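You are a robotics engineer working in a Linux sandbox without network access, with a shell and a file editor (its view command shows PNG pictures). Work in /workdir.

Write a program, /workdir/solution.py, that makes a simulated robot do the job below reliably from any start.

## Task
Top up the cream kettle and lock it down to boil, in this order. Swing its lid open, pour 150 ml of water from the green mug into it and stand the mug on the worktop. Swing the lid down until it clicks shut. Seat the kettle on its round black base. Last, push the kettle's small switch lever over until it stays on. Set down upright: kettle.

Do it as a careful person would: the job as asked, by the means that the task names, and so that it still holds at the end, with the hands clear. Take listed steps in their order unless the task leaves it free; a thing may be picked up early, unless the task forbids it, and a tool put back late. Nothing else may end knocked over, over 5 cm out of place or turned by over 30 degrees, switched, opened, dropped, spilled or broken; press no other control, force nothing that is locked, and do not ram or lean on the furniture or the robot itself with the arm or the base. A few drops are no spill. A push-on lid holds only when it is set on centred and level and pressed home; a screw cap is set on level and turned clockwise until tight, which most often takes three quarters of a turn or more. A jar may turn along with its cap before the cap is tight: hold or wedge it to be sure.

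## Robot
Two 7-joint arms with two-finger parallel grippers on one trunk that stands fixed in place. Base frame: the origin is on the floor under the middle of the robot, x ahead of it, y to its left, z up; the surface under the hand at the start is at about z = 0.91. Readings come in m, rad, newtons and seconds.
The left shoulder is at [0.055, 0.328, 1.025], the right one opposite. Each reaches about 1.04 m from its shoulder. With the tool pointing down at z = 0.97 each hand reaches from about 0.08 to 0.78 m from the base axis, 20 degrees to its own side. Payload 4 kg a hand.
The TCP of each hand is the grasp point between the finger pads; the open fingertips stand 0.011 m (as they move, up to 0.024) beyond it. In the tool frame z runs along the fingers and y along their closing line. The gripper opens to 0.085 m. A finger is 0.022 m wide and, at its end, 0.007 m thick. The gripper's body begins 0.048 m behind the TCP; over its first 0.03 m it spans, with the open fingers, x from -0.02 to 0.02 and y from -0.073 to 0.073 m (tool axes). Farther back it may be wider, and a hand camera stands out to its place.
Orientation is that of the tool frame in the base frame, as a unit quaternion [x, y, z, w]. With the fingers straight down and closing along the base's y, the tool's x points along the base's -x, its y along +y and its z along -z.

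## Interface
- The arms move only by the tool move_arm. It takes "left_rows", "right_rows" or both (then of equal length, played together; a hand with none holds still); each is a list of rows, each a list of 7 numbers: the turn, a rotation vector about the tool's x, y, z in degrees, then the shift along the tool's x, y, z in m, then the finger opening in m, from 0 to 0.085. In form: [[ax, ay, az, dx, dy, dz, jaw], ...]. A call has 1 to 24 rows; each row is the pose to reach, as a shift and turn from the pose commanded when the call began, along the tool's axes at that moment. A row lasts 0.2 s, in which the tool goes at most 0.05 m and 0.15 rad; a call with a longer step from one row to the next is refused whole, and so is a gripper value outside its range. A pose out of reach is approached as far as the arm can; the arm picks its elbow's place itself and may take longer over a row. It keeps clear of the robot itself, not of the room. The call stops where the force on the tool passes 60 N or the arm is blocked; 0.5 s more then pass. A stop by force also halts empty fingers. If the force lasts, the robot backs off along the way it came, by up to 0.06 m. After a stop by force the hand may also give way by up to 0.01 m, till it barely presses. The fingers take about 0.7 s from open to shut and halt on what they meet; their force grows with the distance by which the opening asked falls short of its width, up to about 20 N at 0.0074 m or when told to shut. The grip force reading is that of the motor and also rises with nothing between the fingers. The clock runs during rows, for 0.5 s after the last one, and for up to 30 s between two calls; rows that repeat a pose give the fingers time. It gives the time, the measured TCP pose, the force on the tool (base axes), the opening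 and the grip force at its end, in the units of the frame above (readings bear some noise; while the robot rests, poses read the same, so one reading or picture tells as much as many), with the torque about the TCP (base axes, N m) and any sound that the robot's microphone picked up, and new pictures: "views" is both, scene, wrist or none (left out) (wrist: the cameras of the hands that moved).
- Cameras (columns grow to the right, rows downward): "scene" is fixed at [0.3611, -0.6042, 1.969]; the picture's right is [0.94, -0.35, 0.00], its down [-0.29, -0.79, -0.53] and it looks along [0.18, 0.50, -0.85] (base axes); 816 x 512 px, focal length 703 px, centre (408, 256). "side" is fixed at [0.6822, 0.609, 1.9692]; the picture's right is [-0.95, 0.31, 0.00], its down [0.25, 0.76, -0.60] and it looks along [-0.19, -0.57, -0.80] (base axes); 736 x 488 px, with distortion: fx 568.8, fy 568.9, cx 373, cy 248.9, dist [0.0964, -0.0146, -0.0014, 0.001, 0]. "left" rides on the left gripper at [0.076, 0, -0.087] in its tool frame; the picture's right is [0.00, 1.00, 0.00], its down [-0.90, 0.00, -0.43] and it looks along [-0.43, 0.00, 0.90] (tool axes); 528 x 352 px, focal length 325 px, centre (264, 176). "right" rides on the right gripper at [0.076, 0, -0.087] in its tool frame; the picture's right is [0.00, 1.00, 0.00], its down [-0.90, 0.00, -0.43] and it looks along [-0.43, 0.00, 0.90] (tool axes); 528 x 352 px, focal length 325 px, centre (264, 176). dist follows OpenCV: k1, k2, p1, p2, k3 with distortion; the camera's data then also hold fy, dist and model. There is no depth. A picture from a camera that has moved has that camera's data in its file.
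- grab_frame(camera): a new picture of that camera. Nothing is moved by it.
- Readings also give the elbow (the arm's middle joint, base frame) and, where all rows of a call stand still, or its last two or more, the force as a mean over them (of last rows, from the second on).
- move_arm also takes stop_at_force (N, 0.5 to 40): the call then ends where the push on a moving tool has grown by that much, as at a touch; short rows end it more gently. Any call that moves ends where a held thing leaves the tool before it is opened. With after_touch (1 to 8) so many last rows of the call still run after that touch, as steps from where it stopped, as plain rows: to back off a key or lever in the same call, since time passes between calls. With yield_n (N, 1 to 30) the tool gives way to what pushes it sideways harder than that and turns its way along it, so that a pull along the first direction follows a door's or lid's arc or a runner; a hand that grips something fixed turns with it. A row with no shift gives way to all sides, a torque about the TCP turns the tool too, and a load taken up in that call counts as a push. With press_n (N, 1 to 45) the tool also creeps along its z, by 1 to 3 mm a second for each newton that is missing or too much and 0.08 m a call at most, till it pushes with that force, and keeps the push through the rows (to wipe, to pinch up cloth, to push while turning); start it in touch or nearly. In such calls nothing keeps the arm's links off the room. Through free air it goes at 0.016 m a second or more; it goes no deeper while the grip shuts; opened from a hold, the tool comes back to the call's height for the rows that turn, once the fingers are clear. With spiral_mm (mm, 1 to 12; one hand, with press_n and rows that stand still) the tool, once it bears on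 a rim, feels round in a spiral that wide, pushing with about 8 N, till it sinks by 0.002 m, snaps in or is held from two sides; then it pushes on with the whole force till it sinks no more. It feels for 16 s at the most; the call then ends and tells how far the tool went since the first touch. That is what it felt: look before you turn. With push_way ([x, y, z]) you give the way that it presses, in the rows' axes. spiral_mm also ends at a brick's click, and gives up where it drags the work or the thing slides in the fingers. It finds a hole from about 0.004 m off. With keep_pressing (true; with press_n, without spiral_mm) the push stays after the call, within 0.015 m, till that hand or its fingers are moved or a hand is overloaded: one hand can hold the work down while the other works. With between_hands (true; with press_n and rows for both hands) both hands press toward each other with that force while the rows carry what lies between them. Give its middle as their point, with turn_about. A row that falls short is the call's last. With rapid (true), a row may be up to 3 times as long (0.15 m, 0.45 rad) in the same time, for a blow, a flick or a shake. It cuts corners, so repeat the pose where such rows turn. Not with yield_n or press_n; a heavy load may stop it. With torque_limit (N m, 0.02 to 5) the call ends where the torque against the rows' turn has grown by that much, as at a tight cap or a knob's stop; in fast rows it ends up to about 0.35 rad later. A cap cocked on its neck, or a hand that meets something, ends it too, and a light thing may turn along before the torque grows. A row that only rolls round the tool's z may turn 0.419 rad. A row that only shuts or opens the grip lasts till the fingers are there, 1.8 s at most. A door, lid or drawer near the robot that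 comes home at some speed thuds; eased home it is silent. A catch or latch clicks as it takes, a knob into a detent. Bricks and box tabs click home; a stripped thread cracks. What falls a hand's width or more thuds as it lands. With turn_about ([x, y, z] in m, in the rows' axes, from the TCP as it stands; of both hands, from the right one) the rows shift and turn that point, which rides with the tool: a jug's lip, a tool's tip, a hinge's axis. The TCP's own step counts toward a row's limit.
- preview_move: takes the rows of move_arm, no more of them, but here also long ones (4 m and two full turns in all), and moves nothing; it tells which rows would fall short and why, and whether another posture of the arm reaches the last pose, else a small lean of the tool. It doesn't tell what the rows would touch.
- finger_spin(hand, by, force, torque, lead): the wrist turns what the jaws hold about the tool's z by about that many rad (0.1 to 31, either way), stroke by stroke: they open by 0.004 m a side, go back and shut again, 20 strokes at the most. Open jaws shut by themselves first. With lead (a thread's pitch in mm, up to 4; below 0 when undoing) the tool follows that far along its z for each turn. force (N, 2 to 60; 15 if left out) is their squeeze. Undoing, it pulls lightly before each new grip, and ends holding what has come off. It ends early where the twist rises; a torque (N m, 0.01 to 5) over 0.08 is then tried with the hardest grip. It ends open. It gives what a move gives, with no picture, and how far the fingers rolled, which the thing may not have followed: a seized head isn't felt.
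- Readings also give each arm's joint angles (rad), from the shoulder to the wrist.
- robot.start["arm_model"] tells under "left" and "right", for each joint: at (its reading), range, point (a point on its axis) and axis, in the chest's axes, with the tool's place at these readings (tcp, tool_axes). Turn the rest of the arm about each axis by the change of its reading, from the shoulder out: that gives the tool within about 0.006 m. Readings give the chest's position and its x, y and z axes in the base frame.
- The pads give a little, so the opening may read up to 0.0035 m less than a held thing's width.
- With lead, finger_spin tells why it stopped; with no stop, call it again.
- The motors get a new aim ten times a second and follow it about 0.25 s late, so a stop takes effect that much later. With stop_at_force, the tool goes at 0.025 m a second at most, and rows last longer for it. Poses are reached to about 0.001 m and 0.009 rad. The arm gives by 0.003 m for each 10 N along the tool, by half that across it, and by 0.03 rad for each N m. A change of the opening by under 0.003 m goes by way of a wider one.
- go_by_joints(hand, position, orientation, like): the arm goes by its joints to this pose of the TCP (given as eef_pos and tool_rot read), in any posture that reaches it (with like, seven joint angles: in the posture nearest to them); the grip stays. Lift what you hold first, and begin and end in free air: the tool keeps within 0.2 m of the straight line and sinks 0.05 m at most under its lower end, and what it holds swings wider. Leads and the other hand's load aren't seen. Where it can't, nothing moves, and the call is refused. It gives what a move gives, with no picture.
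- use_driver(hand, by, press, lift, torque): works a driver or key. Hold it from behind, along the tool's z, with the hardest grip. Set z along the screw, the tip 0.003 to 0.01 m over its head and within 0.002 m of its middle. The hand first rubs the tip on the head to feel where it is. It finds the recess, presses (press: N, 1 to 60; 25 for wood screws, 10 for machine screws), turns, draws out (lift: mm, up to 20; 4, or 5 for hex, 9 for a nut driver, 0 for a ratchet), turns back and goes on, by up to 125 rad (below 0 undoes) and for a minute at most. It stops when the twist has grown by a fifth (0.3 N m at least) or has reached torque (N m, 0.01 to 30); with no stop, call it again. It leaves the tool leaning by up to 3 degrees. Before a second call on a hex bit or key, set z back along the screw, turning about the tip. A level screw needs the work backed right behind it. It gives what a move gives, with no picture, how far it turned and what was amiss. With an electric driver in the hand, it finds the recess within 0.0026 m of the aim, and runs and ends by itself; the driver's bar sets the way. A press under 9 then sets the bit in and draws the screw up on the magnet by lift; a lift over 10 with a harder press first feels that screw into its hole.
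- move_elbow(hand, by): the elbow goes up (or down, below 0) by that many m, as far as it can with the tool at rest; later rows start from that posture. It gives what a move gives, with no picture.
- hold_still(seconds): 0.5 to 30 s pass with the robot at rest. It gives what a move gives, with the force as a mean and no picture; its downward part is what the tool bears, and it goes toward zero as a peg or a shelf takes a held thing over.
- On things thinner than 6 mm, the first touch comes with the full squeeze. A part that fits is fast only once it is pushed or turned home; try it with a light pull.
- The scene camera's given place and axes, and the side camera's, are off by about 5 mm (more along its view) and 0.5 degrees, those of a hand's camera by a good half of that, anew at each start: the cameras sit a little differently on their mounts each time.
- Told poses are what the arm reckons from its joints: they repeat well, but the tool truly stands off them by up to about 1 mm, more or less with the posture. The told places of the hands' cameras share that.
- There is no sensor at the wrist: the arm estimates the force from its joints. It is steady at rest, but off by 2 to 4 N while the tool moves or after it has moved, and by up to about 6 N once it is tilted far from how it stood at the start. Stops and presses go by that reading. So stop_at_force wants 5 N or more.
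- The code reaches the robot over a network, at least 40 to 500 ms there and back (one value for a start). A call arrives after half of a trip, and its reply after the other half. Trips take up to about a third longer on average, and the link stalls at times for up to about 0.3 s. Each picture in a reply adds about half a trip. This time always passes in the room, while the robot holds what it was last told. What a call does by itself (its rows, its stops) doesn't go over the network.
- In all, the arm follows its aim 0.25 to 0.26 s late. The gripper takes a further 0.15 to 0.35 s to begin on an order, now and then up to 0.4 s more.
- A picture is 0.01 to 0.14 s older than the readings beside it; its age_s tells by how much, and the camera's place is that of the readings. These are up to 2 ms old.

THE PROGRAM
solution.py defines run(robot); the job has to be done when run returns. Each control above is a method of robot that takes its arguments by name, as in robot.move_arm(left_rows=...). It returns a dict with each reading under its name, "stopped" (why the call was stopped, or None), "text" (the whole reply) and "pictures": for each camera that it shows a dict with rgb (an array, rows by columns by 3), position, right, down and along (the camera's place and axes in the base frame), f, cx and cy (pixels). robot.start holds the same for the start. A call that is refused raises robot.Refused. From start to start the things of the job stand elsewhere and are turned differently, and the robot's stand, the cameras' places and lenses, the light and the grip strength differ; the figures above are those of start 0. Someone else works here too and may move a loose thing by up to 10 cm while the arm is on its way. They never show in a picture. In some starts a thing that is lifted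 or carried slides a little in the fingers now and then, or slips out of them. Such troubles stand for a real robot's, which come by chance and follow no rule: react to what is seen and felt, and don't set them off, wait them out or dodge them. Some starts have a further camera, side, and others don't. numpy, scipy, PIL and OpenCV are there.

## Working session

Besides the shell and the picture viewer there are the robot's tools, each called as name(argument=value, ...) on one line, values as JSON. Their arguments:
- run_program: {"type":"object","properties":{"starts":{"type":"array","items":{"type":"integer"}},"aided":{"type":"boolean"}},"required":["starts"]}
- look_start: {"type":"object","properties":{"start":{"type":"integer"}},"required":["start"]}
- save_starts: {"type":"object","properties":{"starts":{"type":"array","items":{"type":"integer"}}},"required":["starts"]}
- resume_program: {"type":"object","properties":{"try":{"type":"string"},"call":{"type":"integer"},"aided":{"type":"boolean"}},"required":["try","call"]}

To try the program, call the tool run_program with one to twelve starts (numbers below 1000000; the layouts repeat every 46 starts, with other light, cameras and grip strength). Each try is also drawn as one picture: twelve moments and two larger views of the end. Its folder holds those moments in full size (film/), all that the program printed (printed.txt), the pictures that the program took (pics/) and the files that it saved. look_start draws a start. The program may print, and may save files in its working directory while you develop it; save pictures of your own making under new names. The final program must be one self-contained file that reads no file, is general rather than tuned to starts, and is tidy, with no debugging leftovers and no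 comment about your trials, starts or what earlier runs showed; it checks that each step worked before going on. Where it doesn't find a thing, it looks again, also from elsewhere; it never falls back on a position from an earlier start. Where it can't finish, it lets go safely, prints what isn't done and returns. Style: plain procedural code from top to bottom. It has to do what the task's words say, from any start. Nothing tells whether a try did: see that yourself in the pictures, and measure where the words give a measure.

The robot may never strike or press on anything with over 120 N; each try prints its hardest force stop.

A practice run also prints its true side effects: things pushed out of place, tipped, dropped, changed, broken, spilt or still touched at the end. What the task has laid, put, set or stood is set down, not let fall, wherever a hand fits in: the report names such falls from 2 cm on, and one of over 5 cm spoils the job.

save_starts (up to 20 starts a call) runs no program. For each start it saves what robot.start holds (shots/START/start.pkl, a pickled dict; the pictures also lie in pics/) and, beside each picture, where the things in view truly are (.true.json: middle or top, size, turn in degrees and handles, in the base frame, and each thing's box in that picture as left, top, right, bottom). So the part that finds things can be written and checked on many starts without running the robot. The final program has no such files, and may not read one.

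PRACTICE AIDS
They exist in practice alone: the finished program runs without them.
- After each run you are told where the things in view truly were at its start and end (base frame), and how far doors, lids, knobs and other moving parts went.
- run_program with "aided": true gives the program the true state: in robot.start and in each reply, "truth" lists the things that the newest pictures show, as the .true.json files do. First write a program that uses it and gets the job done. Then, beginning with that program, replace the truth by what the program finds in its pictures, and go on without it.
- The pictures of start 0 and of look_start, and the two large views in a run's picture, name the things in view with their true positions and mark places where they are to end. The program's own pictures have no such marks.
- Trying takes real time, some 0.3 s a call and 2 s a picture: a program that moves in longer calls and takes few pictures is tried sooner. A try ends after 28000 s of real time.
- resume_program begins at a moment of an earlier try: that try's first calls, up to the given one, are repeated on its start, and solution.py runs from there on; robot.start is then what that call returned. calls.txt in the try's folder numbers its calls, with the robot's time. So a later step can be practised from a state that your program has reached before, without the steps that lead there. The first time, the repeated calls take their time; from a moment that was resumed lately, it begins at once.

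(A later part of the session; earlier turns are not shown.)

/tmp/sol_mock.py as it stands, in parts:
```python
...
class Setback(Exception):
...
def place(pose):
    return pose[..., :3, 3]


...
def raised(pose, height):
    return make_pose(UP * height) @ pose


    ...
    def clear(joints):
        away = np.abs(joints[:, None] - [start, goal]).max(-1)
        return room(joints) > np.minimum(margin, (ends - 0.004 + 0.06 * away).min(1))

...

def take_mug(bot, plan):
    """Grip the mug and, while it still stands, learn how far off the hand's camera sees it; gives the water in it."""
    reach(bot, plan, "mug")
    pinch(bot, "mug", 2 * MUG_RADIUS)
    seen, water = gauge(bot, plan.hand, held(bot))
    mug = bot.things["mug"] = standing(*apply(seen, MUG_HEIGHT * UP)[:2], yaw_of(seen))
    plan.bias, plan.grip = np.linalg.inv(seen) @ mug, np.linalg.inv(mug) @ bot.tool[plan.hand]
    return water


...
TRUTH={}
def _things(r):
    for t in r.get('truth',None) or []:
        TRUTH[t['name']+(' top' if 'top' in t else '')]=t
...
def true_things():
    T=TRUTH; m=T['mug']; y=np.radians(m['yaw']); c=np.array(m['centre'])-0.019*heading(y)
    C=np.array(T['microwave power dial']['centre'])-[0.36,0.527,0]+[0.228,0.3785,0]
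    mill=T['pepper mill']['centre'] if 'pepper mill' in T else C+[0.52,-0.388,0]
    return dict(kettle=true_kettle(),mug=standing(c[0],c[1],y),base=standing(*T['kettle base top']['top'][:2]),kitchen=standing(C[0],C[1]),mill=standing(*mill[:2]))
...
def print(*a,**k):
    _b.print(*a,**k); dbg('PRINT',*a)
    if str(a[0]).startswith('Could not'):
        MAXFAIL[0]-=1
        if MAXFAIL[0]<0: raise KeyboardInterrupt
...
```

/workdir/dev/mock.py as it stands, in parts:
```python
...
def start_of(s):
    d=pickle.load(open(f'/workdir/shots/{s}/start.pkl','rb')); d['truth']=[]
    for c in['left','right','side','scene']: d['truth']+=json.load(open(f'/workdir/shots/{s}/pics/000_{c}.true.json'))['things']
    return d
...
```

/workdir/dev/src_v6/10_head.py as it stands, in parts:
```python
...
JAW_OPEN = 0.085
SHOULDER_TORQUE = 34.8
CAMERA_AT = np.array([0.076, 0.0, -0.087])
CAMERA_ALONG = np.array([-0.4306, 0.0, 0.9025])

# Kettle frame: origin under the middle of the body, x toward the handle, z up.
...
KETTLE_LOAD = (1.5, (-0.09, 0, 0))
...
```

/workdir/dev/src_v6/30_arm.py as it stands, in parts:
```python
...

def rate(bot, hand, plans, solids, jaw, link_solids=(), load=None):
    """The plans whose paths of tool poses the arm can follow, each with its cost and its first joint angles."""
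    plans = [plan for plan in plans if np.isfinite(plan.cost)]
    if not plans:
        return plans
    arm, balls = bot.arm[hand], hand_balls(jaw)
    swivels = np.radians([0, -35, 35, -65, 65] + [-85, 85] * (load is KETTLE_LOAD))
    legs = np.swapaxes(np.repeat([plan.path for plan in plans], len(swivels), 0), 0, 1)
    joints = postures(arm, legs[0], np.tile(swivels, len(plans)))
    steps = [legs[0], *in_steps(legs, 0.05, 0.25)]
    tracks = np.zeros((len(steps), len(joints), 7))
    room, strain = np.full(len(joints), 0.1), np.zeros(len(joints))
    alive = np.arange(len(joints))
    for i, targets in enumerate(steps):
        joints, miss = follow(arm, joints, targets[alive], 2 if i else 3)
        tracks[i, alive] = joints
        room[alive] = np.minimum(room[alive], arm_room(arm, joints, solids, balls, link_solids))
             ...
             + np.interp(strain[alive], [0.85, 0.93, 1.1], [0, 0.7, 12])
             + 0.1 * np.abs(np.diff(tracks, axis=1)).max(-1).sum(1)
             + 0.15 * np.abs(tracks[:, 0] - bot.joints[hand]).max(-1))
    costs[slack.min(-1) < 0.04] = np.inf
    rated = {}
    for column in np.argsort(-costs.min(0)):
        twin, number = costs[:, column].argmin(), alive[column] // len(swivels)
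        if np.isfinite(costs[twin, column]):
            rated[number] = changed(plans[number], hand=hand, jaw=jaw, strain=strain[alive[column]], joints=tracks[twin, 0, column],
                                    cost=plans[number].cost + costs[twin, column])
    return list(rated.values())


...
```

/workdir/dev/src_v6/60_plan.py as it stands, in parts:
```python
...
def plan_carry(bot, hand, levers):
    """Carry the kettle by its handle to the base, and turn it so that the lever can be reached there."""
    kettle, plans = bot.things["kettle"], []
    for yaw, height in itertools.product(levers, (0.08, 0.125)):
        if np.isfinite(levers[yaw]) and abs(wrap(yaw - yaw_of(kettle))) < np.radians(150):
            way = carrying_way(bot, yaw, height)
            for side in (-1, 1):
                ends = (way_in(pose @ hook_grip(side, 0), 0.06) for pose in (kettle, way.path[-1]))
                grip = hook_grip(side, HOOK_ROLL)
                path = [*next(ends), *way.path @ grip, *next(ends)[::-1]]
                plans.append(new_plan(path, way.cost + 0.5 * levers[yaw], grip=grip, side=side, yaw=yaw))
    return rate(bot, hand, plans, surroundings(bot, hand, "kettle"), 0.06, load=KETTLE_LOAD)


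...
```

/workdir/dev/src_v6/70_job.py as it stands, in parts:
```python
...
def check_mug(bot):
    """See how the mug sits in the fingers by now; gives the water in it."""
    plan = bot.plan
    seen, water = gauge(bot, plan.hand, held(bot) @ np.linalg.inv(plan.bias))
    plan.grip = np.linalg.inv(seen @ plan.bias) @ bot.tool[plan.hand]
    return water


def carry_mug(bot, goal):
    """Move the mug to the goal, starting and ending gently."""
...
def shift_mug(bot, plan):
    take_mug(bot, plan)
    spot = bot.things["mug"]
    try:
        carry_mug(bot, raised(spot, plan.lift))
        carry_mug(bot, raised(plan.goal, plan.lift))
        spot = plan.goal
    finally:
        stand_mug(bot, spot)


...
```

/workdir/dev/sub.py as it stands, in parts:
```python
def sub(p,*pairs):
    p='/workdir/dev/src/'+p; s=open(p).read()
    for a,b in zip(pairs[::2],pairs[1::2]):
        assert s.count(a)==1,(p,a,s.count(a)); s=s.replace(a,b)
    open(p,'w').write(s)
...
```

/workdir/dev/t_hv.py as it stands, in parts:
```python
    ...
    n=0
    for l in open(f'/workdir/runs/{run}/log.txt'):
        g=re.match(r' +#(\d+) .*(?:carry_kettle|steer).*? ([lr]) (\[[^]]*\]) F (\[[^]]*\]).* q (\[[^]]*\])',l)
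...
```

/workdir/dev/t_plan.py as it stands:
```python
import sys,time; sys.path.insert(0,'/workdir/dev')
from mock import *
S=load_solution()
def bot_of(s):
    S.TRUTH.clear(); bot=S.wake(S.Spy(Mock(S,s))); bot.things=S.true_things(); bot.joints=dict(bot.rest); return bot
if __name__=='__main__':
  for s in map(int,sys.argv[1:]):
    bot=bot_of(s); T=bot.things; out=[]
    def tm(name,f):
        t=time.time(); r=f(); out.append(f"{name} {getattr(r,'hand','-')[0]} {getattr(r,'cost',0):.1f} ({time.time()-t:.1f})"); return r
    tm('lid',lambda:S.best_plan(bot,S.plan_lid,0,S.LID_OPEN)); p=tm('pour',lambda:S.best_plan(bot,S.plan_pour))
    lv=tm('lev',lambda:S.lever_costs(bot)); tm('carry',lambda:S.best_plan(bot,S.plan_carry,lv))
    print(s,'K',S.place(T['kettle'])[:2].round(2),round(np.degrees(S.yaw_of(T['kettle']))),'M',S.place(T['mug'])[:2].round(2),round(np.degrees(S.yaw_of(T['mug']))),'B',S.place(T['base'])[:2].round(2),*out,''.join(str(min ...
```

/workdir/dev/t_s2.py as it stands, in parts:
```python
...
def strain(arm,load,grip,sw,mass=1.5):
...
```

View /tmp/v2.png

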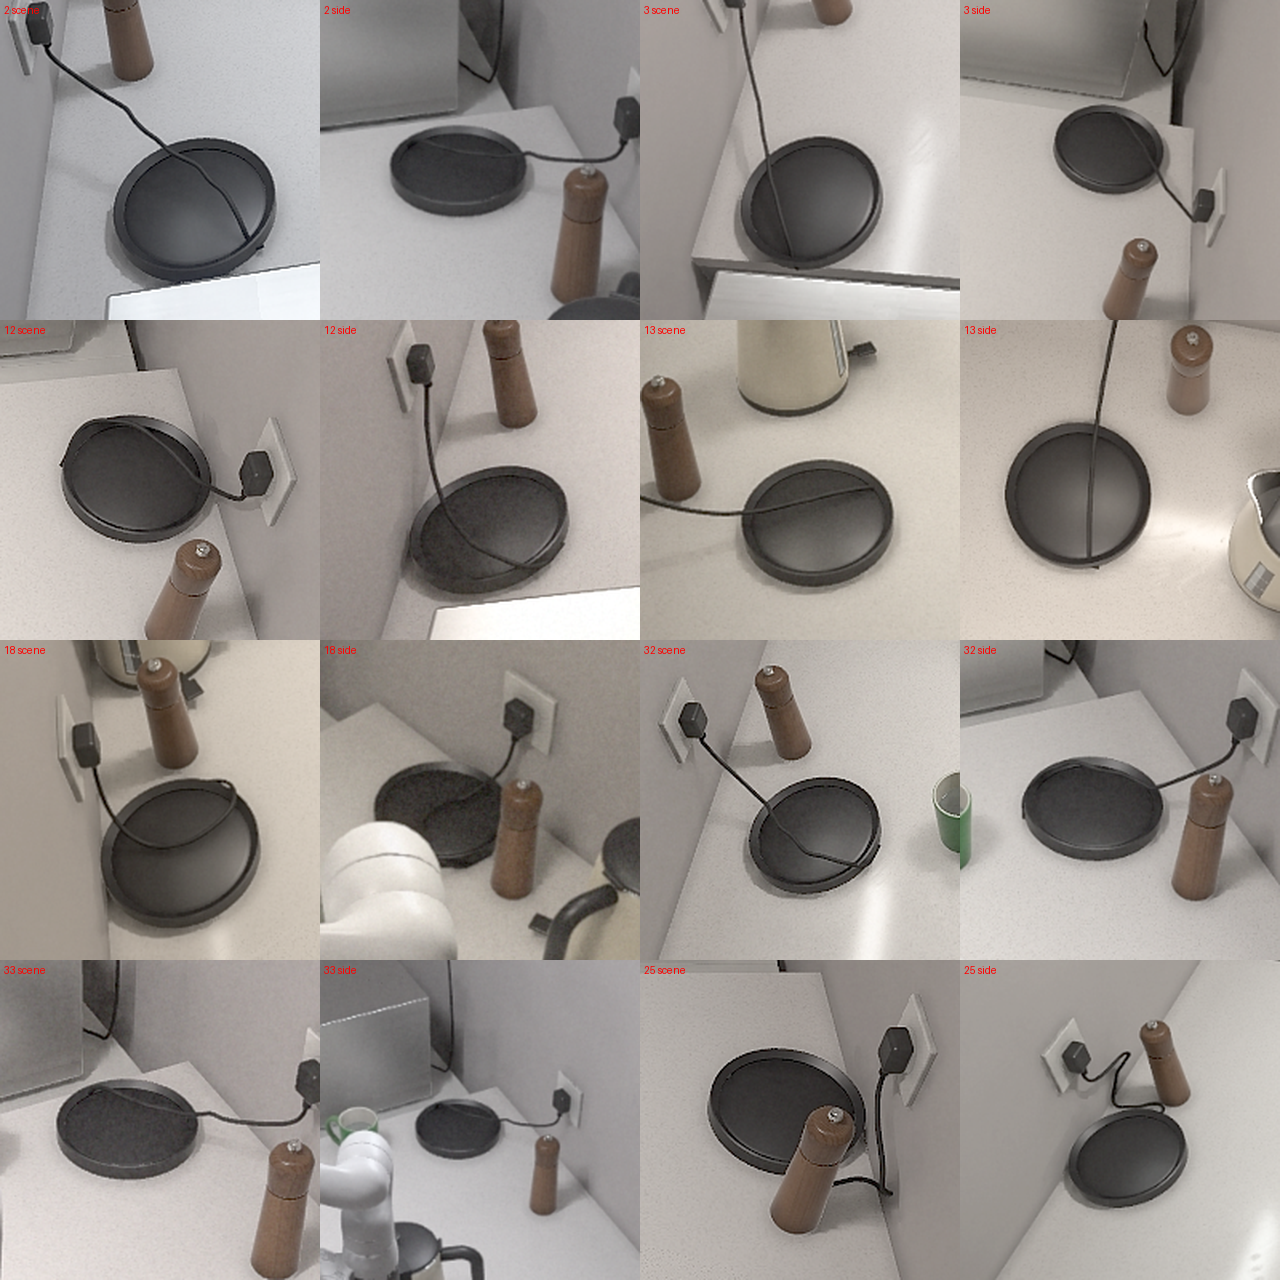

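View /workdir/runs/040_start255548/film.png

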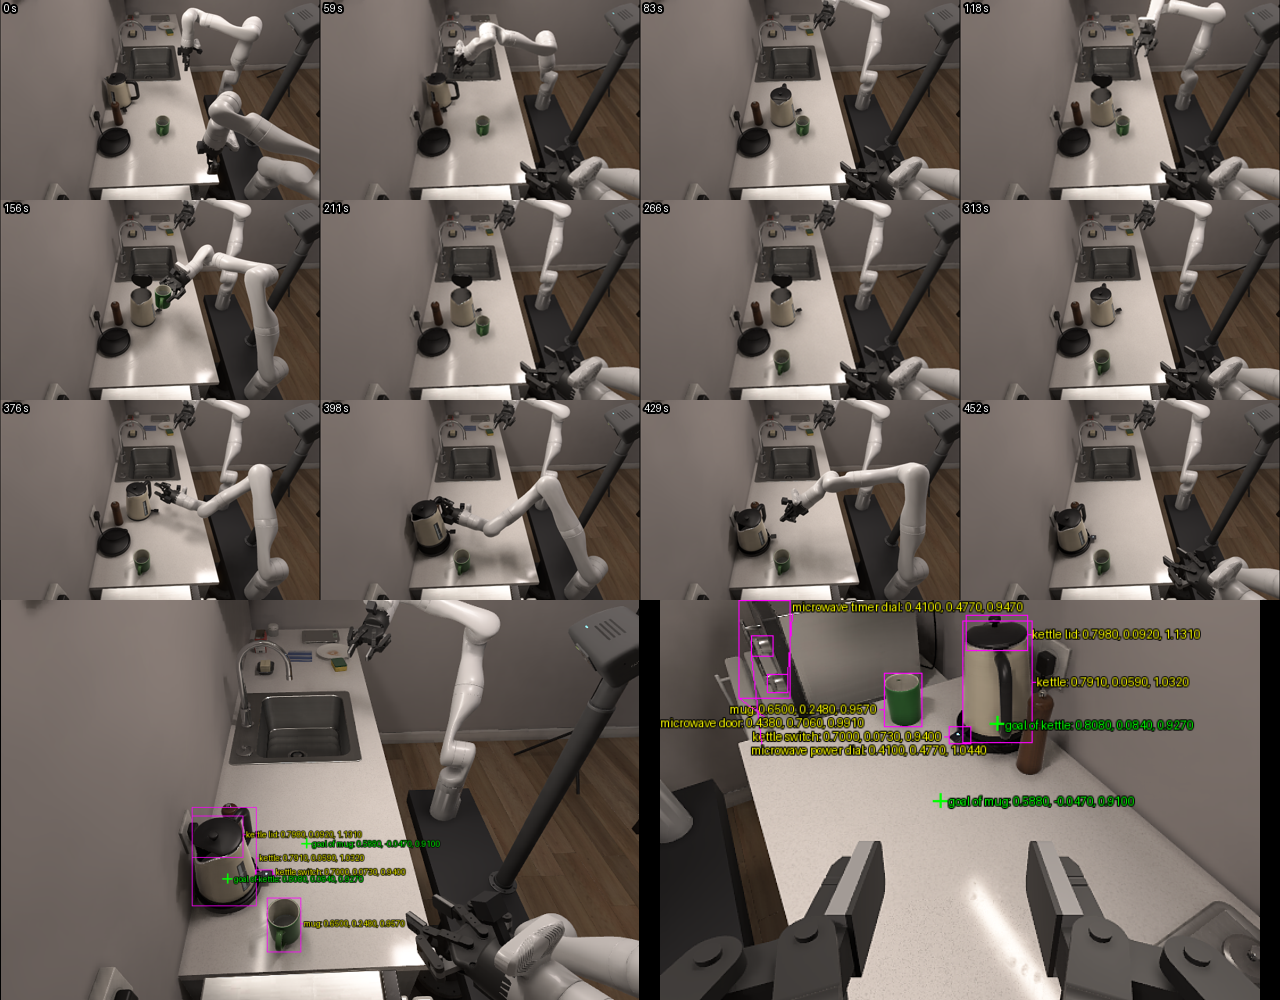

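```bash
cd /workdir/dev; export SOL=/tmp/sol_mock.py; cat > t_d.py <<'E'
from t_plan import *
import re,glob
for run in sorted(sum([glob.glob(f'/workdir/runs/{p}*') for p in sys.argv[1:]],[])):
    s=int(run.split('start')[1])%46
    if s>35: continue
    S.TRUTH.clear(); S._things(start_of(s)); T=S.true_things(); last={n[:3]:S.place(p)[:2] for n,p in T.items()}; act='start'; out=[]
    for l in open(run+'/log.txt'):
        if l.startswith('BEGIN'): act=l.split()[1]
        if l.startswith('    SEE'):
            for n,x,y in re.findall(r'(\w{3}) (-?[\d.]+),(-?[\d.]+)',l):
                p=np.array([float(x),float(y)]); d=np.linalg.norm(p-last[n]); last[n]=p
                if d>0.012 and not (n=='mug' and act=='take_mug' or n=='ket' and 'kettle' in act): out.append(f'{n}:{d*1000:.0f}@{act}')
            if 'MISSING' in l: out.append(l[l.index('MISSING'):].rsplit(' ',1)[0]+'@'+act)
    print(run.split('/')[-1],s,*out)
E
python3 t_d.py 039 040; ls ../runs/040_start306651/film; grep -E "GAUGE" ../runs/040_start306651/log.txt; for r in ../runs/040* ../runs/039*; do grep GAUGE $r/log.txt | tr -d '[]' | awk -v r=$(basename $r) '{m=0; for(i=4;i<=6;i++) if($i*$i>m)m=$i*$i; t=0; for(i=7;i<=9;i++) if($i*$i>t)t=$i*$i; if(m>25||t>4) print r,$0}'; done
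```

```text
039_start138002 2
039_start184033 33 mil:12@carry_kettle
039_start230016 16
039_start276020 20
039_start46025 25
039_start92012 12
040_start102224 12
040_start153337 19
040_start204428 4
040_start255548 18
040_start306651 15
040_start357758 16
040_start408877 29
040_start51131 25
00_0s.png
01_59s.png
02_85s.png
03_151s.png
04_202s.png
05_255s.png
06_341s.png
07_405s.png
08_462s.png
09_494s.png
10_531s.png
11_557s.png
    GAUGE 200.1 ml [-0.8 -2.  -2.7] [-0.4 -0.1  0. ]
    GAUGE 198.3 ml [-0.7 -2.2 -2.6] [-0.6 -0.2  0. ]
    GAUGE 198.0 ml [-0.2 -0.1  0.1] [ 0.   0.1 -0. ]
    GAUGE 198.4 ml [-0.4 -0.5  0. ] [-0.1  0.1 -0. ]
    GAUGE 50.4 ml [0.1 0.2 0.3] [ 0.1  0.  -0. ]
    GAUGE 49.9 ml [ 0.1  0.1 -0.6] [-0.  -0.1 -0. ]
    GAUGE 47.1 ml [ 1.7  1.1 -2.7] [ 0.7 -0.9  0. ]
    GAUGE 50.7 ml [ 0.6 -0.6 -0.4] [-0.1 -0.7 -0. ]
040_start255548     GAUGE 201.1 ml  0.   2.9 -5.4  0.1 -0.5 -0. 
040_start357758     GAUGE 199.6 ml  2.2  0.6 -5.1  1.3 -0.2  0. 
040_start357758     GAUGE 200.4 ml  3.  -0.3 -5.5  0.6 -0.1  0. 
040_start51131     GAUGE 201.7 ml  1.3 -0.2 -5.3  0.1 -0.2 -0. 
040_start51131     GAUGE 48.9 ml -0.4 -0.3 -5.8 0.1 0.1 0. 
039_start184033     GAUGE 199.0 ml  2.3  1.1 -8.3  0.1 -1.  -0. 
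039_start184033     GAUGE 45.9 ml -1.4  1.5 -9.5 0.5 0.9 0. 
039_start276020     GAUGE 199.0 ml -3.9  3.2 -5.6  1.2 -0.8  0. 
039_start276020     GAUGE 200.5 ml -0.9  3.1 -7.4 -0.2 -0.  -0. 
```

```bash
cd /workdir/dev; python3 - <<'E'
from sub import *
sub('10_head.py','''SHOULDER_TORQUE = 34.8
''','''SHOULDER_TORQUE = 34.8
ELBOW_SWIVELS = (0, -35, 35, -65, 65)
LEVEL_ELBOW_SWIVELS = (-85, 85)
''')
sub('30_arm.py','''    swivels = np.radians([0, -35, 35, -65, 65] + [-85, 85] * (load is KETTLE_LOAD))
''','','link_solids=(), load=None):','link_solids=(), load=None, swivels=ELBOW_SWIVELS):',
'np.tile(swivels, len(plans))','np.tile(np.radians(swivels), len(plans))',' strain=strain[alive[column]],','')
sub('60_plan.py','''0.06, load=KETTLE_LOAD)''','''0.06, load=KETTLE_LOAD,
                swivels=ELBOW_SWIVELS + LEVEL_ELBOW_SWIVELS)''')
sub('70_job.py','''        carry_mug(bot, raised(spot, plan.lift))
''','''        carry_mug(bot, raised(spot, plan.lift))
        check_mug(bot)
''')
E
./build.sh dev/dbg.py dev/spyrun.py; cp ../solution.py /tmp/sol_mock.py; SOL=/tmp/sol_mock.py python3 t_job.py 3; ./build.sh dev/dbg.py dev/spyrun.py dev/watch.py /tmp/p.py /tmp/half.py; python3 -c "
import random; random.seed(5)
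print([l+46*random.randrange(100,21000) for l in (0,1,3,5,6,7,8,9,10,11,13,14)])
print([l+46*random.randrange(100,21000) for l in (17,21,22,23,24,26,27,28,30,31,32,35)])"
```

```text
3 ok cpu 16 take_:l7.3 swing:r1.0 take_:r3.3 take_:r2.8 swing:r1.0 slide:r0.9 carry:l2.6 switc:r0.7
[943506, 389621, 545011, 803533, 48306, 706429, 379968, 82763, 241004, 175225, 564985, 711634]
[376251, 578517, 824204, 158309, 869700, 380446, 24361, 331274, 619834, 425899, 279068, 591641]
```

run_program(starts=[943506,389621,545011,803533,48306,706429,379968,82763,241004,175225,564985,711634])

```text
start 943506: the program ran to its end; ended at 549 s after 229 calls; force stops 0; side effects: none; picture: runs/041_start943506/film.png
truly, at the start (base frame, m): kettle lid middle [0.598, -0.155, 1.109], turned to -0.0 degrees (shut 0.0, open 82.0); mug middle [0.36, 0.125, 0.957], turned -122.0 degrees; kettle middle [0.57, -0.158, 1.008], turned -172.0 degrees; left kitchen unit worktop top [0.538, 0.003, 0.91], turned -90.0 degrees; kettle base top [0.575, 0.239, 0.927], turned 69.0 degrees; kettle switch middle [0.533, -0.066, 0.932], turned to -0.0 degrees (shut 0.0, open 14.0); microwave power dial middle [0.36, 0.527, 1.044], turned to 180.0 degrees (shut 0.0, open 180.0); microwave timer dial middle [0.36, 0.527, 0.947], turned to 0.0 degrees (shut 0.0, open 300.0); kettle base middle [0.575, 0.239, 0.921], turned -111.0 degrees; microwave door middle [0.388, 0.756, 0.991], turned to 0.0 degrees (shut 0.0, open 100.0)
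truly, at the end (base frame, m): kettle lid middle [0.58, 0.241, 1.125], turned to -0.0 degrees (shut 0.0, open 82.0); mug middle [0.44, 0.126, 0.957], turned 13.0 degrees; kettle middle [0.601, 0.222, 1.024], turned -40.0 degrees; left kitchen unit worktop top [0.538, 0.003, 0.91], turned -90.0 degrees; kettle base top [0.575, 0.239, 0.927], turned 69.0 degrees; kettle switch middle [0.557, 0.134, 0.939], turned to 14.0 degrees (shut 0.0, open 14.0); microwave power dial middle [0.36, 0.527, 1.044], turned to 180.0 degrees (shut 0.0, open 180.0); tap spout middle [0.7, -0.67, 1.182], turned to 0.0 degrees (shut 0.0, open 60.0); microwave timer dial middle [0.36, 0.527, 0.947], turned to 0.0 degrees (shut 0.0, open 300.0); microwave plug middle [0.822, 0.55, 1.22], turned -90.0 degrees
truly, parts that move: kettle lid turns from 0 (shut) to 82 (open) degrees: -0 at the start, -0 to 82 on the way, -0 at the end; kettle switch turns from 0 (shut) to 14 (open) degrees: -0 at the start, -0 to 14 on the way, 14 at the end; microwave power dial turns from 0 (shut) to 180 (open) degrees: 180 at the start, 180 to 180 on the way, 180 at the end; microwave timer dial turns from 0 (shut) to 300 (open) degrees: 0 at the start, 0 to 0 on the way, 0 at the end; microwave door turns from 0 (shut) to 100 (open) degrees: 0 at the start, 0 to 0 on the way, 0 at the end; tap spout turns from 0 (shut) to 60 (open) degrees: 0 at the start, 0 to 0 on the way, 0 at the end
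no side
Done, with 147 ml poured.

start 389621: the program ran to its end; ended at 482 s after 249 calls; force stops 0; side effects: none; picture: runs/041_start389621/film.png
truly, at the start (base frame, m): kettle lid middle [0.801, -0.296, 1.109], turned to -0.0 degrees (shut 0.0, open 82.0); mug middle [0.474, 0.078, 0.957], turned 60.0 degrees; kettle middle [0.773, -0.299, 1.008], turned -172.0 degrees; left kitchen unit worktop top [0.588, -0.047, 0.91], turned -90.0 degrees; kettle base top [0.78, 0.168, 0.927], turned 114.0 degrees; kettle switch middle [0.736, -0.207, 0.932], turned to -0.0 degrees (shut 0.0, open 14.0); microwave power dial middle [0.41, 0.477, 1.044], turned to 180.0 degrees (shut 0.0, open 180.0); microwave timer dial middle [0.41, 0.477, 0.947], turned to 0.0 degrees (shut 0.0, open 300.0); microwave door middle [0.438, 0.706, 0.991], turned to 0.0 degrees (shut 0.0, open 100.0)
truly, at the end (base frame, m): kettle lid middle [0.782, 0.165, 1.125], turned to -0.0 degrees (shut 0.0, open 82.0); mug middle [0.545, 0.193, 0.957], turned 41.0 degrees; kettle middle [0.786, 0.137, 1.024], turned -81.0 degrees; left kitchen unit worktop top [0.588, -0.047, 0.91], turned -90.0 degrees; kettle switch middle [0.696, 0.098, 0.939], turned to 14.0 degrees (shut 0.0, open 14.0); microwave power dial middle [0.41, 0.477, 1.044], turned to 180.0 degrees (shut 0.0, open 180.0); microwave timer dial middle [0.41, 0.477, 0.947], turned to 0.0 degrees (shut 0.0, open 300.0); microwave door middle [0.438, 0.706, 0.991], turned to 0.0 degrees (shut 0.0, open 100.0)
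truly, parts that move: kettle lid turns from 0 (shut) to 82 (open) degrees: -0 at the start, -0 to 82 on the way, -0 at the end; kettle switch turns from 0 (shut) to 14 (open) degrees: -0 at the start, -0 to 14 on the way, 14 at the end; microwave power dial turns from 0 (shut) to 180 (open) degrees: 180 at the start, 180 to 180 on the way, 180 at the end; microwave timer dial turns from 0 (shut) to 300 (open) degrees: 0 at the start, 0 to 0 on the way, 0 at the end; microwave door turns from 0 (shut) to 100 (open) degrees: 0 at the start, 0 to 0 on the way, 0 at the end; tap spout turns from 0 (shut) to 60 (open) degrees: 0 at the start, 0 to 0 on the way, 0 at the end
Done, with 148 ml poured.

start 545011: the program ran to its end; ended at 425 s after 238 calls; force stops 0; side effects: none; picture: runs/041_start545011/film.png
truly, at the start (base frame, m): kettle lid middle [0.493, -0.143, 1.109], turned to -0.0 degrees (shut 0.0, open 82.0); mug middle [0.489, 0.111, 0.957], turned 154.0 degrees; kettle middle [0.494, -0.171, 1.008], turned -86.0 degrees; left kitchen unit worktop top [0.688, -0.047, 0.91], turned -90.0 degrees; kettle base top [0.856, 0.246, 0.927], turned -178.0 degrees; kettle switch middle [0.4, -0.202, 0.932], turned to -0.0 degrees (shut 0.0, open 14.0); microwave power dial middle [0.51, 0.477, 1.044], turned to 180.0 degrees (shut 0.0, open 180.0); microwave timer dial middle [0.51, 0.477, 0.947], turned to 0.0 degrees (shut 0.0, open 300.0); microwave door middle [0.538, 0.706, 0.991], turned to 0.0 degrees (shut 0.0, open 100.0)
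truly, at the end (base frame, m): kettle lid middle [0.853, 0.236, 1.128], turned to -0.0 degrees (shut 0.0, open 82.0); mug middle [0.547, 0.247, 0.957], turned 42.0 degrees; kettle middle [0.863, 0.211, 1.027], turned -78.0 degrees; left kitchen unit worktop top [0.688, -0.047, 0.91], turned -90.0 degrees; kettle base top [0.859, 0.241, 0.927], turned 179.0 degrees; kettle switch middle [0.778, 0.171, 0.937], turned to 14.0 degrees (shut 0.0, open 14.0); microwave power dial middle [0.51, 0.477, 1.044], turned to 180.0 degrees (shut 0.0, open 180.0); microwave timer dial middle [0.51, 0.477, 0.947], turned to 0.0 degrees (shut 0.0, open 300.0)
truly, parts that move: kettle lid turns from 0 (shut) to 82 (open) degrees: -0 at the start, -0 to 82 on the way, -0 at the end; kettle switch turns from 0 (shut) to 14 (open) degrees: -0 at the start, -0 to 14 on the way, 14 at the end; microwave power dial turns from 0 (shut) to 180 (open) degrees: 180 at the start, 180 to 180 on the way, 180 at the end; microwave timer dial turns from 0 (shut) to 300 (open) degrees: 0 at the start, 0 to 0 on the way, 0 at the end; microwave door turns from 0 (shut) to 100 (open) degrees: 0 at the start, 0 to 0 on the way, 0 at the end
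no side
Done, with 151 ml poured.

start 803533: the program ran to its end; ended at 298 s after 172 calls; force stops 0; side effects: none; picture: runs/041_start803533/film.png
truly, at the start (base frame, m): kettle lid middle [0.557, -0.23, 1.109], turned to -0.0 degrees (shut 0.0, open 82.0); mug middle [0.605, 0.014, 0.957], turned -23.0 degrees; kettle middle [0.533, -0.244, 1.008], turned -149.0 degrees; left kitchen unit worktop top [0.588, -0.047, 0.91], turned -90.0 degrees; kettle base top [0.497, 0.208, 0.927], turned 80.0 degrees; kettle switch middle [0.463, -0.174, 0.932], turned to -0.0 degrees (shut 0.0, open 14.0); microwave power dial middle [0.41, 0.477, 1.044], turned to 180.0 degrees (shut 0.0, open 180.0); microwave timer dial middle [0.41, 0.477, 0.947], turned to 0.0 degrees (shut 0.0, open 300.0); kettle base middle [0.497, 0.208, 0.921], turned -100.0 degrees; microwave door middle [0.438, 0.706, 0.991], turned to 0.0 degrees (shut 0.0, open 100.0)
truly, at the end (base frame, m): kettle lid middle [0.502, 0.202, 1.125], turned to -0.0 degrees (shut 0.0, open 82.0); mug middle [0.606, 0.015, 0.957], turned -23.0 degrees; kettle middle [0.505, 0.174, 1.024], turned -81.0 degrees; left kitchen unit worktop top [0.588, -0.047, 0.91], turned -90.0 degrees; kettle switch middle [0.415, 0.136, 0.939], turned to 14.0 degrees (shut 0.0, open 14.0); microwave power dial middle [0.41, 0.477, 1.044], turned to 180.0 degrees (shut 0.0, open 180.0); microwave timer dial middle [0.41, 0.477, 0.947], turned to 0.0 degrees (shut 0.0, open 300.0); microwave door middle [0.438, 0.706, 0.991], turned to 0.0 degrees (shut 0.0, open 100.0)
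truly, parts that move: kettle lid turns from 0 (shut) to 82 (open) degrees: -0 at the start, -0 to 82 on the way, -0 at the end; kettle switch turns from 0 (shut) to 14 (open) degrees: -0 at the start, -0 to 14 on the way, 14 at the end; microwave power dial turns from 0 (shut) to 180 (open) degrees: 180 at the start, 180 to 180 on the way, 180 at the end; microwave timer dial turns from 0 (shut) to 300 (open) degrees: 0 at the start, 0 to 0 on the way, 0 at the end; microwave door turns from 0 (shut) to 100 (open) degrees: 0 at the start, 0 to 0 on the way, 0 at the end
Done, with 147 ml poured.

start 48306: the program ran to its end; ended at 415 s after 250 calls; force stops 0; side effects: none; picture: runs/041_start48306/film.png
truly, at the start (base frame, m): kettle lid middle [0.482, -0.235, 1.109], turned to -0.0 degrees (shut 0.0, open 82.0); mug middle [0.356, 0.195, 0.957], turned -11.0 degrees; kettle middle [0.473, -0.209, 1.008], turned 111.0 degrees; left kitchen unit worktop top [0.588, 0.003, 0.91], turned -90.0 degrees; kettle base top [0.747, 0.201, 0.927], turned -165.0 degrees; kettle switch middle [0.554, -0.151, 0.932], turned to -0.0 degrees (shut 0.0, open 14.0); microwave power dial middle [0.41, 0.527, 1.044], turned to 180.0 degrees (shut 0.0, open 180.0); microwave timer dial middle [0.41, 0.527, 0.947], turned to 0.0 degrees (shut 0.0, open 300.0); microwave door middle [0.438, 0.756, 0.991], turned to 0.0 degrees (shut 0.0, open 100.0); kettle base middle [0.747, 0.201, 0.921], turned 15.0 degrees
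truly, at the end (base frame, m): kettle lid middle [0.75, 0.197, 1.125], turned to -0.0 degrees (shut 0.0, open 82.0); mug middle [0.545, 0.251, 0.957], turned 40.0 degrees; kettle middle [0.754, 0.17, 1.024], turned -80.0 degrees; left kitchen unit worktop top [0.588, 0.003, 0.91], turned -90.0 degrees; kettle switch middle [0.664, 0.131, 0.939], turned to 14.0 degrees (shut 0.0, open 14.0); microwave power dial middle [0.41, 0.527, 1.044], turned to 180.0 degrees (shut 0.0, open 180.0); microwave timer dial middle [0.41, 0.527, 0.947], turned to 0.0 degrees (shut 0.0, open 300.0); tap spout middle [0.75, -0.67, 1.182], turned to 0.0 degrees (shut 0.0, open 60.0)
truly, parts that move: kettle lid turns from 0 (shut) to 82 (open) degrees: -0 at the start, -0 to 82 on the way, -0 at the end; kettle switch turns from 0 (shut) to 14 (open) degrees: -0 at the start, -0 to 14 on the way, 14 at the end; microwave power dial turns from 0 (shut) to 180 (open) degrees: 180 at the start, 180 to 180 on the way, 180 at the end; microwave timer dial turns from 0 (shut) to 300 (open) degrees: 0 at the start, 0 to 0 on the way, 0 at the end; microwave door turns from 0 (shut) to 100 (open) degrees: 0 at the start, 0 to 0 on the way, 0 at the end; tap spout turns from 0 (shut) to 60 (open) degrees: 0 at the start, 0 to 0 on the way, 0 at the end
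Done, with 148 ml poured.

start 706429: the program ran to its end; ended at 350 s after 201 calls; force stops 0; side effects: none; picture: runs/041_start706429/film.png
truly, at the start (base frame, m): kettle lid middle [0.485, -0.317, 1.109], turned to -0.0 degrees (shut 0.0, open 82.0); mug middle [0.397, 0.011, 0.957], turned -37.0 degrees; kettle middle [0.475, -0.344, 1.008], turned -110.0 degrees; left kitchen unit worktop top [0.588, -0.097, 0.91], turned -90.0 degrees; kettle base top [0.702, 0.124, 0.927], turned -77.0 degrees; kettle switch middle [0.376, -0.334, 0.932], turned to -0.0 degrees (shut 0.0, open 14.0); microwave power dial middle [0.41, 0.427, 1.044], turned to 180.0 degrees (shut 0.0, open 180.0); microwave timer dial middle [0.41, 0.427, 0.947], turned to 0.0 degrees (shut 0.0, open 300.0); microwave door middle [0.438, 0.656, 0.991], turned to 0.0 degrees (shut 0.0, open 100.0); kettle base middle [0.702, 0.124, 0.921], turned 103.0 degrees
truly, at the end (base frame, m): kettle lid middle [0.707, 0.121, 1.125], turned to -0.0 degrees (shut 0.0, open 82.0); mug middle [0.548, 0.189, 0.957], turned 38.0 degrees; kettle middle [0.71, 0.093, 1.024], turned -82.0 degrees; left kitchen unit worktop top [0.588, -0.097, 0.91], turned -90.0 degrees; kettle base top [0.702, 0.124, 0.927], turned -77.0 degrees; kettle switch middle [0.619, 0.056, 0.939], turned to 14.0 degrees (shut 0.0, open 14.0); microwave power dial middle [0.41, 0.427, 1.044], turned to 180.0 degrees (shut 0.0, open 180.0); microwave timer dial middle [0.41, 0.427, 0.947], turned to 0.0 degrees (shut 0.0, open 300.0); microwave door middle [0.438, 0.656, 0.991], turned to 0.0 degrees (shut 0.0, open 100.0)
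truly, parts that move: kettle lid turns from 0 (shut) to 82 (open) degrees: -0 at the start, -0 to 82 on the way, -0 at the end; kettle switch turns from 0 (shut) to 14 (open) degrees: -0 at the start, -0 to 14 on the way, 14 at the end; microwave power dial turns from 0 (shut) to 180 (open) degrees: 180 at the start, 180 to 180 on the way, 180 at the end; microwave timer dial turns from 0 (shut) to 300 (open) degrees: 0 at the start, 0 to 0 on the way, 0 at the end; microwave door turns from 0 (shut) to 100 (open) degrees: 0 at the start, 0 to 0 on the way, 0 at the end; tap spout turns from 0 (shut) to 60 (open) degrees: 0 at the start, 0 to 0 on the way, 0 at the end
no side
Done, with 152 ml poured.

start 379968: the program ran to its end; ended at 452 s after 221 calls; force stops 0; side effects: none; picture: runs/041_start379968/film.png
truly, at the start (base frame, m): kettle lid middle [0.506, -0.327, 1.109], turned to -0.0 degrees (shut 0.0, open 82.0); mug middle [0.377, 0.051, 0.957], turned -153.0 degrees; kettle middle [0.507, -0.299, 1.008], turned 91.0 degrees; left kitchen unit worktop top [0.538, -0.047, 0.91], turned -90.0 degrees; kettle base top [0.739, 0.225, 0.927], turned 158.0 degrees; kettle switch middle [0.603, -0.273, 0.932], turned to -0.0 degrees (shut 0.0, open 14.0); microwave power dial middle [0.36, 0.477, 1.044], turned to 180.0 degrees (shut 0.0, open 180.0); microwave timer dial middle [0.36, 0.477, 0.947], turned to 0.0 degrees (shut 0.0, open 300.0); microwave door middle [0.388, 0.706, 0.991], turned to 0.0 degrees (shut 0.0, open 100.0); kettle base middle [0.739, 0.225, 0.921], turned -22.0 degrees
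truly, at the end (base frame, m): kettle lid middle [0.743, 0.222, 1.125], turned to -0.0 degrees (shut 0.0, open 82.0); mug middle [0.543, 0.248, 0.957], turned 41.0 degrees; kettle middle [0.747, 0.195, 1.024], turned -80.0 degrees; left kitchen unit worktop top [0.538, -0.047, 0.91], turned -90.0 degrees; kettle base top [0.739, 0.225, 0.927], turned 158.0 degrees; kettle switch middle [0.658, 0.154, 0.939], turned to 14.0 degrees (shut 0.0, open 14.0); microwave power dial middle [0.36, 0.477, 1.044], turned to 180.0 degrees (shut 0.0, open 180.0); microwave timer dial middle [0.36, 0.477, 0.947], turned to 0.0 degrees (shut 0.0, open 300.0); microwave plug middle [0.822, 0.5, 1.22], turned -90.0 degrees; tap spout middle [0.7, -0.72, 1.182], turned to 0.0 degrees (shut 0.0, open 60.0); microwave door middle [0.388, 0.706, 0.991], turned to 0.0 degrees (shut 0.0, open 100.0)
truly, parts that move: kettle lid turns from 0 (shut) to 82 (open) degrees: -0 at the start, -0 to 82 on the way, -0 at the end; kettle switch turns from 0 (shut) to 14 (open) degrees: -0 at the start, -0 to 14 on the way, 14 at the end; microwave power dial turns from 0 (shut) to 180 (open) degrees: 180 at the start, 180 to 180 on the way, 180 at the end; microwave timer dial turns from 0 (shut) to 300 (open) degrees: 0 at the start, 0 to 0 on the way, 0 at the end; microwave door turns from 0 (shut) to 100 (open) degrees: 0 at the start, 0 to 0 on the way, 0 at the end; tap spout turns from 0 (shut) to 60 (open) degrees: 0 at the start, 0 to 0 on the way, 0 at the end
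no side
Done, with 146 ml poured.

start 82763: the program ran to its end; ended at 517 s after 223 calls; force stops 0; side effects: none; picture: runs/041_start82763/film.png
truly, at the start (base frame, m): kettle lid middle [0.562, -0.312, 1.109], turned to -0.0 degrees (shut 0.0, open 82.0); mug middle [0.475, 0.178, 0.957], turned 13.0 degrees; kettle middle [0.534, -0.312, 1.008], turned -178.0 degrees; left kitchen unit worktop top [0.588, -0.047, 0.91], turned -90.0 degrees; kettle base top [0.776, 0.188, 0.927], turned 51.0 degrees; kettle switch middle [0.507, -0.216, 0.932], turned to -0.0 degrees (shut 0.0, open 14.0); microwave power dial middle [0.41, 0.477, 1.044], turned to 180.0 degrees (shut 0.0, open 180.0); microwave timer dial middle [0.41, 0.477, 0.947], turned to 0.0 degrees (shut 0.0, open 300.0); microwave door middle [0.438, 0.706, 0.991], turned to 0.0 degrees (shut 0.0, open 100.0)
truly, at the end (base frame, m): kettle lid middle [0.78, 0.185, 1.125], turned to -0.0 degrees (shut 0.0, open 82.0); mug middle [0.538, 0.192, 0.957], turned 39.0 degrees; kettle middle [0.784, 0.158, 1.024], turned -81.0 degrees; left kitchen unit worktop top [0.588, -0.047, 0.91], turned -90.0 degrees; kettle base top [0.776, 0.188, 0.927], turned 51.0 degrees; kettle switch middle [0.693, 0.12, 0.939], turned to 14.0 degrees (shut 0.0, open 14.0); microwave power dial middle [0.41, 0.477, 1.044], turned to 180.0 degrees (shut 0.0, open 180.0); microwave timer dial middle [0.41, 0.477, 0.947], turned to 0.0 degrees (shut 0.0, open 300.0); microwave door middle [0.438, 0.706, 0.991], turned to 0.0 degrees (shut 0.0, open 100.0)
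truly, parts that move: kettle lid turns from 0 (shut) to 82 (open) degrees: -0 at the start, -0 to 82 on the way, -0 at the end; kettle switch turns from 0 (shut) to 14 (open) degrees: -0 at the start, -0 to 14 on the way, 14 at the end; microwave power dial turns from 0 (shut) to 180 (open) degrees: 180 at the start, 180 to 180 on the way, 180 at the end; microwave timer dial turns from 0 (shut) to 300 (open) degrees: 0 at the start, 0 to 0 on the way, 0 at the end; microwave door turns from 0 (shut) to 100 (open) degrees: 0 at the start, 0 to 0 on the way, 0 at the end
no side
Done, with 150 ml poured.

start 241004: the program ran to its end; ended at 448 s after 223 calls; force stops 0; side effects: none; picture: runs/041_start241004/film.png
truly, at the start (base frame, m): kettle lid middle [0.61, -0.1, 1.109], turned to -0.0 degrees (shut 0.0, open 82.0); mug middle [0.438, 0.195, 0.957], turned 55.0 degrees; kettle middle [0.619, -0.073, 1.008], turned 74.0 degrees; left kitchen unit worktop top [0.638, 0.003, 0.91], turned -90.0 degrees; kettle base top [0.695, 0.26, 0.927], turned -43.0 degrees; kettle switch middle [0.718, -0.077, 0.932], turned to -0.0 degrees (shut 0.0, open 14.0); microwave power dial middle [0.46, 0.527, 1.044], turned to 180.0 degrees (shut 0.0, open 180.0); microwave timer dial middle [0.46, 0.527, 0.947], turned to 0.0 degrees (shut 0.0, open 300.0); kettle base middle [0.695, 0.26, 0.921], turned 137.0 degrees
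truly, at the end (base frame, m): kettle lid middle [0.7, 0.254, 1.125], turned to -0.0 degrees (shut 0.0, open 82.0); mug middle [0.439, 0.193, 0.957], turned 58.0 degrees; kettle middle [0.713, 0.229, 1.024], turned -62.0 degrees; left kitchen unit worktop top [0.638, 0.003, 0.91], turned -90.0 degrees; kettle switch middle [0.639, 0.163, 0.939], turned to 14.0 degrees (shut 0.0, open 14.0); microwave power dial middle [0.46, 0.527, 1.044], turned to 180.0 degrees (shut 0.0, open 180.0); microwave timer dial middle [0.46, 0.527, 0.947], turned to 0.0 degrees (shut 0.0, open 300.0)
truly, parts that move: kettle lid turns from 0 (shut) to 82 (open) degrees: -0 at the start, -0 to 82 on the way, -0 at the end; kettle switch turns from 0 (shut) to 14 (open) degrees: -0 at the start, -0 to 14 on the way, 14 at the end; microwave power dial turns from 0 (shut) to 180 (open) degrees: 180 at the start, 180 to 180 on the way, 180 at the end; microwave timer dial turns from 0 (shut) to 300 (open) degrees: 0 at the start, 0 to 0 on the way, 0 at the end; microwave door turns from 0 (shut) to 100 (open) degrees: 0 at the start, 0 to 0 on the way, 0 at the end
Done, with 150 ml poured.

start 175225: the program ran to its end; ended at 398 s after 225 calls; force stops 0; side effects: none; picture: runs/041_start175225/film.png
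truly, at the start (base frame, m): kettle lid middle [0.519, -0.358, 1.109], turned to -0.0 degrees (shut 0.0, open 82.0); mug middle [0.356, -0.059, 0.957], turned -71.0 degrees; kettle middle [0.519, -0.33, 1.008], turned 91.0 degrees; left kitchen unit worktop top [0.538, -0.047, 0.91], turned -90.0 degrees; kettle base top [0.681, 0.252, 0.927], turned -4.0 degrees; kettle switch middle [0.615, -0.304, 0.932], turned to -0.0 degrees (shut 0.0, open 14.0); microwave power dial middle [0.36, 0.477, 1.044], turned to 180.0 degrees (shut 0.0, open 180.0); microwave timer dial middle [0.36, 0.477, 0.947], turned to 0.0 degrees (shut 0.0, open 300.0); kettle base middle [0.681, 0.252, 0.921], turned 176.0 degrees; microwave door middle [0.388, 0.706, 0.991], turned to 0.0 degrees (shut 0.0, open 100.0)
truly, at the end (base frame, m): kettle lid middle [0.684, 0.248, 1.125], turned to -0.0 degrees (shut 0.0, open 82.0); mug middle [0.357, 0.158, 0.957], turned -71.0 degrees; kettle middle [0.697, 0.223, 1.024], turned -60.0 degrees; left kitchen unit worktop top [0.538, -0.047, 0.91], turned -90.0 degrees; kettle base top [0.681, 0.252, 0.927], turned -4.0 degrees; kettle switch middle [0.626, 0.155, 0.939], turned to 14.0 degrees (shut 0.0, open 14.0); microwave power dial middle [0.36, 0.477, 1.044], turned to 180.0 degrees (shut 0.0, open 180.0); microwave timer dial middle [0.36, 0.477, 0.947], turned to 0.0 degrees (shut 0.0, open 300.0); tap spout middle [0.7, -0.72, 1.182], turned to 0.0 degrees (shut 0.0, open 60.0); microwave door middle [0.388, 0.706, 0.991], turned to 0.0 degrees (shut 0.0, open 100.0)
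truly, parts that move: kettle lid turns from 0 (shut) to 82 (open) degrees: -0 at the start, -0 to 82 on the way, -0 at the end; kettle switch turns from 0 (shut) to 14 (open) degrees: -0 at the start, -0 to 14 on the way, 14 at the end; microwave power dial turns from 0 (shut) to 180 (open) degrees: 180 at the start, 180 to 180 on the way, 180 at the end; microwave timer dial turns from 0 (shut) to 300 (open) degrees: 0 at the start, 0 to 0 on the way, 0 at the end; microwave door turns from 0 (shut) to 100 (open) degrees: 0 at the start, 0 to 0 on the way, 0 at the end; tap spout turns from 0 (shut) to 60 (open) degrees: 0 at the start, 0 to 0 on the way, 0 at the end
no side
Done, with 145 ml poured.

start 564985: the program ran to its end; ended at 404 s after 230 calls; force stops 0; side effects: none; picture: runs/041_start564985/film.png
truly, at the start (base frame, m): kettle lid middle [0.623, -0.276, 1.109], turned to -0.0 degrees (shut 0.0, open 82.0); mug middle [0.447, 0.22, 0.957], turned 132.0 degrees; kettle middle [0.613, -0.302, 1.008], turned -111.0 degrees; left kitchen unit worktop top [0.588, -0.097, 0.91], turned -90.0 degrees; kettle base top [0.642, 0.0, 0.927], turned -64.0 degrees; kettle switch middle [0.514, -0.29, 0.932], turned to -0.0 degrees (shut 0.0, open 14.0); microwave power dial middle [0.41, 0.427, 1.044], turned to 180.0 degrees (shut 0.0, open 180.0); microwave timer dial middle [0.41, 0.427, 0.947], turned to 0.0 degrees (shut 0.0, open 300.0); microwave door middle [0.438, 0.656, 0.991], turned to 0.0 degrees (shut 0.0, open 100.0)
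truly, at the end (base frame, m): kettle lid middle [0.646, -0.026, 1.131], turned to -0.0 degrees (shut 0.0, open 82.0); mug middle [0.548, 0.191, 0.957], turned 39.0 degrees; kettle middle [0.639, -0.043, 1.028], turned -101.0 degrees; left kitchen unit worktop top [0.588, -0.097, 0.91], turned -90.0 degrees; kettle switch middle [0.54, -0.038, 0.943], turned to 14.0 degrees (shut 0.0, open 14.0); microwave power dial middle [0.41, 0.427, 1.044], turned to 180.0 degrees (shut 0.0, open 180.0); microwave timer dial middle [0.41, 0.427, 0.947], turned to 0.0 degrees (shut 0.0, open 300.0); microwave door middle [0.438, 0.656, 0.991], turned to 0.0 degrees (shut 0.0, open 100.0)
truly, parts that move: kettle lid turns from 0 (shut) to 82 (open) degrees: -0 at the start, -0 to 82 on the way, -0 at the end; kettle switch turns from 0 (shut) to 14 (open) degrees: -0 at the start, -0 to 14 on the way, 14 at the end; microwave power dial turns from 0 (shut) to 180 (open) degrees: 180 at the start, 180 to 180 on the way, 180 at the end; microwave timer dial turns from 0 (shut) to 300 (open) degrees: 0 at the start, 0 to 0 on the way, 0 at the end; microwave door turns from 0 (shut) to 100 (open) degrees: 0 at the start, 0 to 0 on the way, 0 at the end; tap spout turns from 0 (shut) to 60 (open) degrees: 0 at the start, 0 to 0 on the way, 0 at the end
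Done, with 149 ml poured.

start 711634: the program ran to its end; ended at 580 s after 262 calls; force stops 0; side effects: none; picture: runs/041_start711634/film.png
truly, at the start (base frame, m): kettle lid middle [0.565, -0.272, 1.109], turned to -0.0 degrees (shut 0.0, open 82.0); mug middle [0.512, 0.196, 0.957], turned -83.0 degrees; kettle middle [0.584, -0.293, 1.008], turned -46.0 degrees; left kitchen unit worktop top [0.588, -0.047, 0.91], turned -90.0 degrees; kettle base top [0.782, 0.206, 0.927], turned 122.0 degrees; kettle switch middle [0.53, -0.377, 0.932], turned to -0.0 degrees (shut 0.0, open 14.0); microwave power dial middle [0.41, 0.477, 1.044], turned to 180.0 degrees (shut 0.0, open 180.0); microwave timer dial middle [0.41, 0.477, 0.947], turned to 0.0 degrees (shut 0.0, open 300.0); microwave door middle [0.438, 0.706, 0.991], turned to 0.0 degrees (shut 0.0, open 100.0)
truly, at the end (base frame, m): kettle lid middle [0.782, 0.2, 1.125], turned to -0.0 degrees (shut 0.0, open 82.0); mug middle [0.544, 0.248, 0.957], turned 38.0 degrees; kettle middle [0.786, 0.172, 1.024], turned -81.0 degrees; left kitchen unit worktop top [0.588, -0.047, 0.91], turned -90.0 degrees; kettle switch middle [0.695, 0.134, 0.939], turned to 14.0 degrees (shut 0.0, open 14.0); microwave power dial middle [0.41, 0.477, 1.044], turned to 180.0 degrees (shut 0.0, open 180.0); microwave timer dial middle [0.41, 0.477, 0.947], turned to 0.0 degrees (shut 0.0, open 300.0); microwave door middle [0.438, 0.706, 0.991], turned to 0.0 degrees (shut 0.0, open 100.0)
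truly, parts that move: kettle lid turns from 0 (shut) to 82 (open) degrees: -0 at the start, -0 to 82 on the way, -0 at the end; kettle switch turns from 0 (shut) to 14 (open) degrees: -0 at the start, -0 to 14 on the way, 14 at the end; microwave power dial turns from 0 (shut) to 180 (open) degrees: 180 at the start, 180 to 180 on the way, 180 at the end; microwave timer dial turns from 0 (shut) to 300 (open) degrees: 0 at the start, 0 to 0 on the way, 0 at the end; microwave door turns from 0 (shut) to 100 (open) degrees: 0 at the start, 0 to 0 on the way, 0 at the end; tap spout turns from 0 (shut) to 60 (open) degrees: 0 at the start, 0 to 0 on the way, 0 at the end
Done, with 147 ml poured.
```

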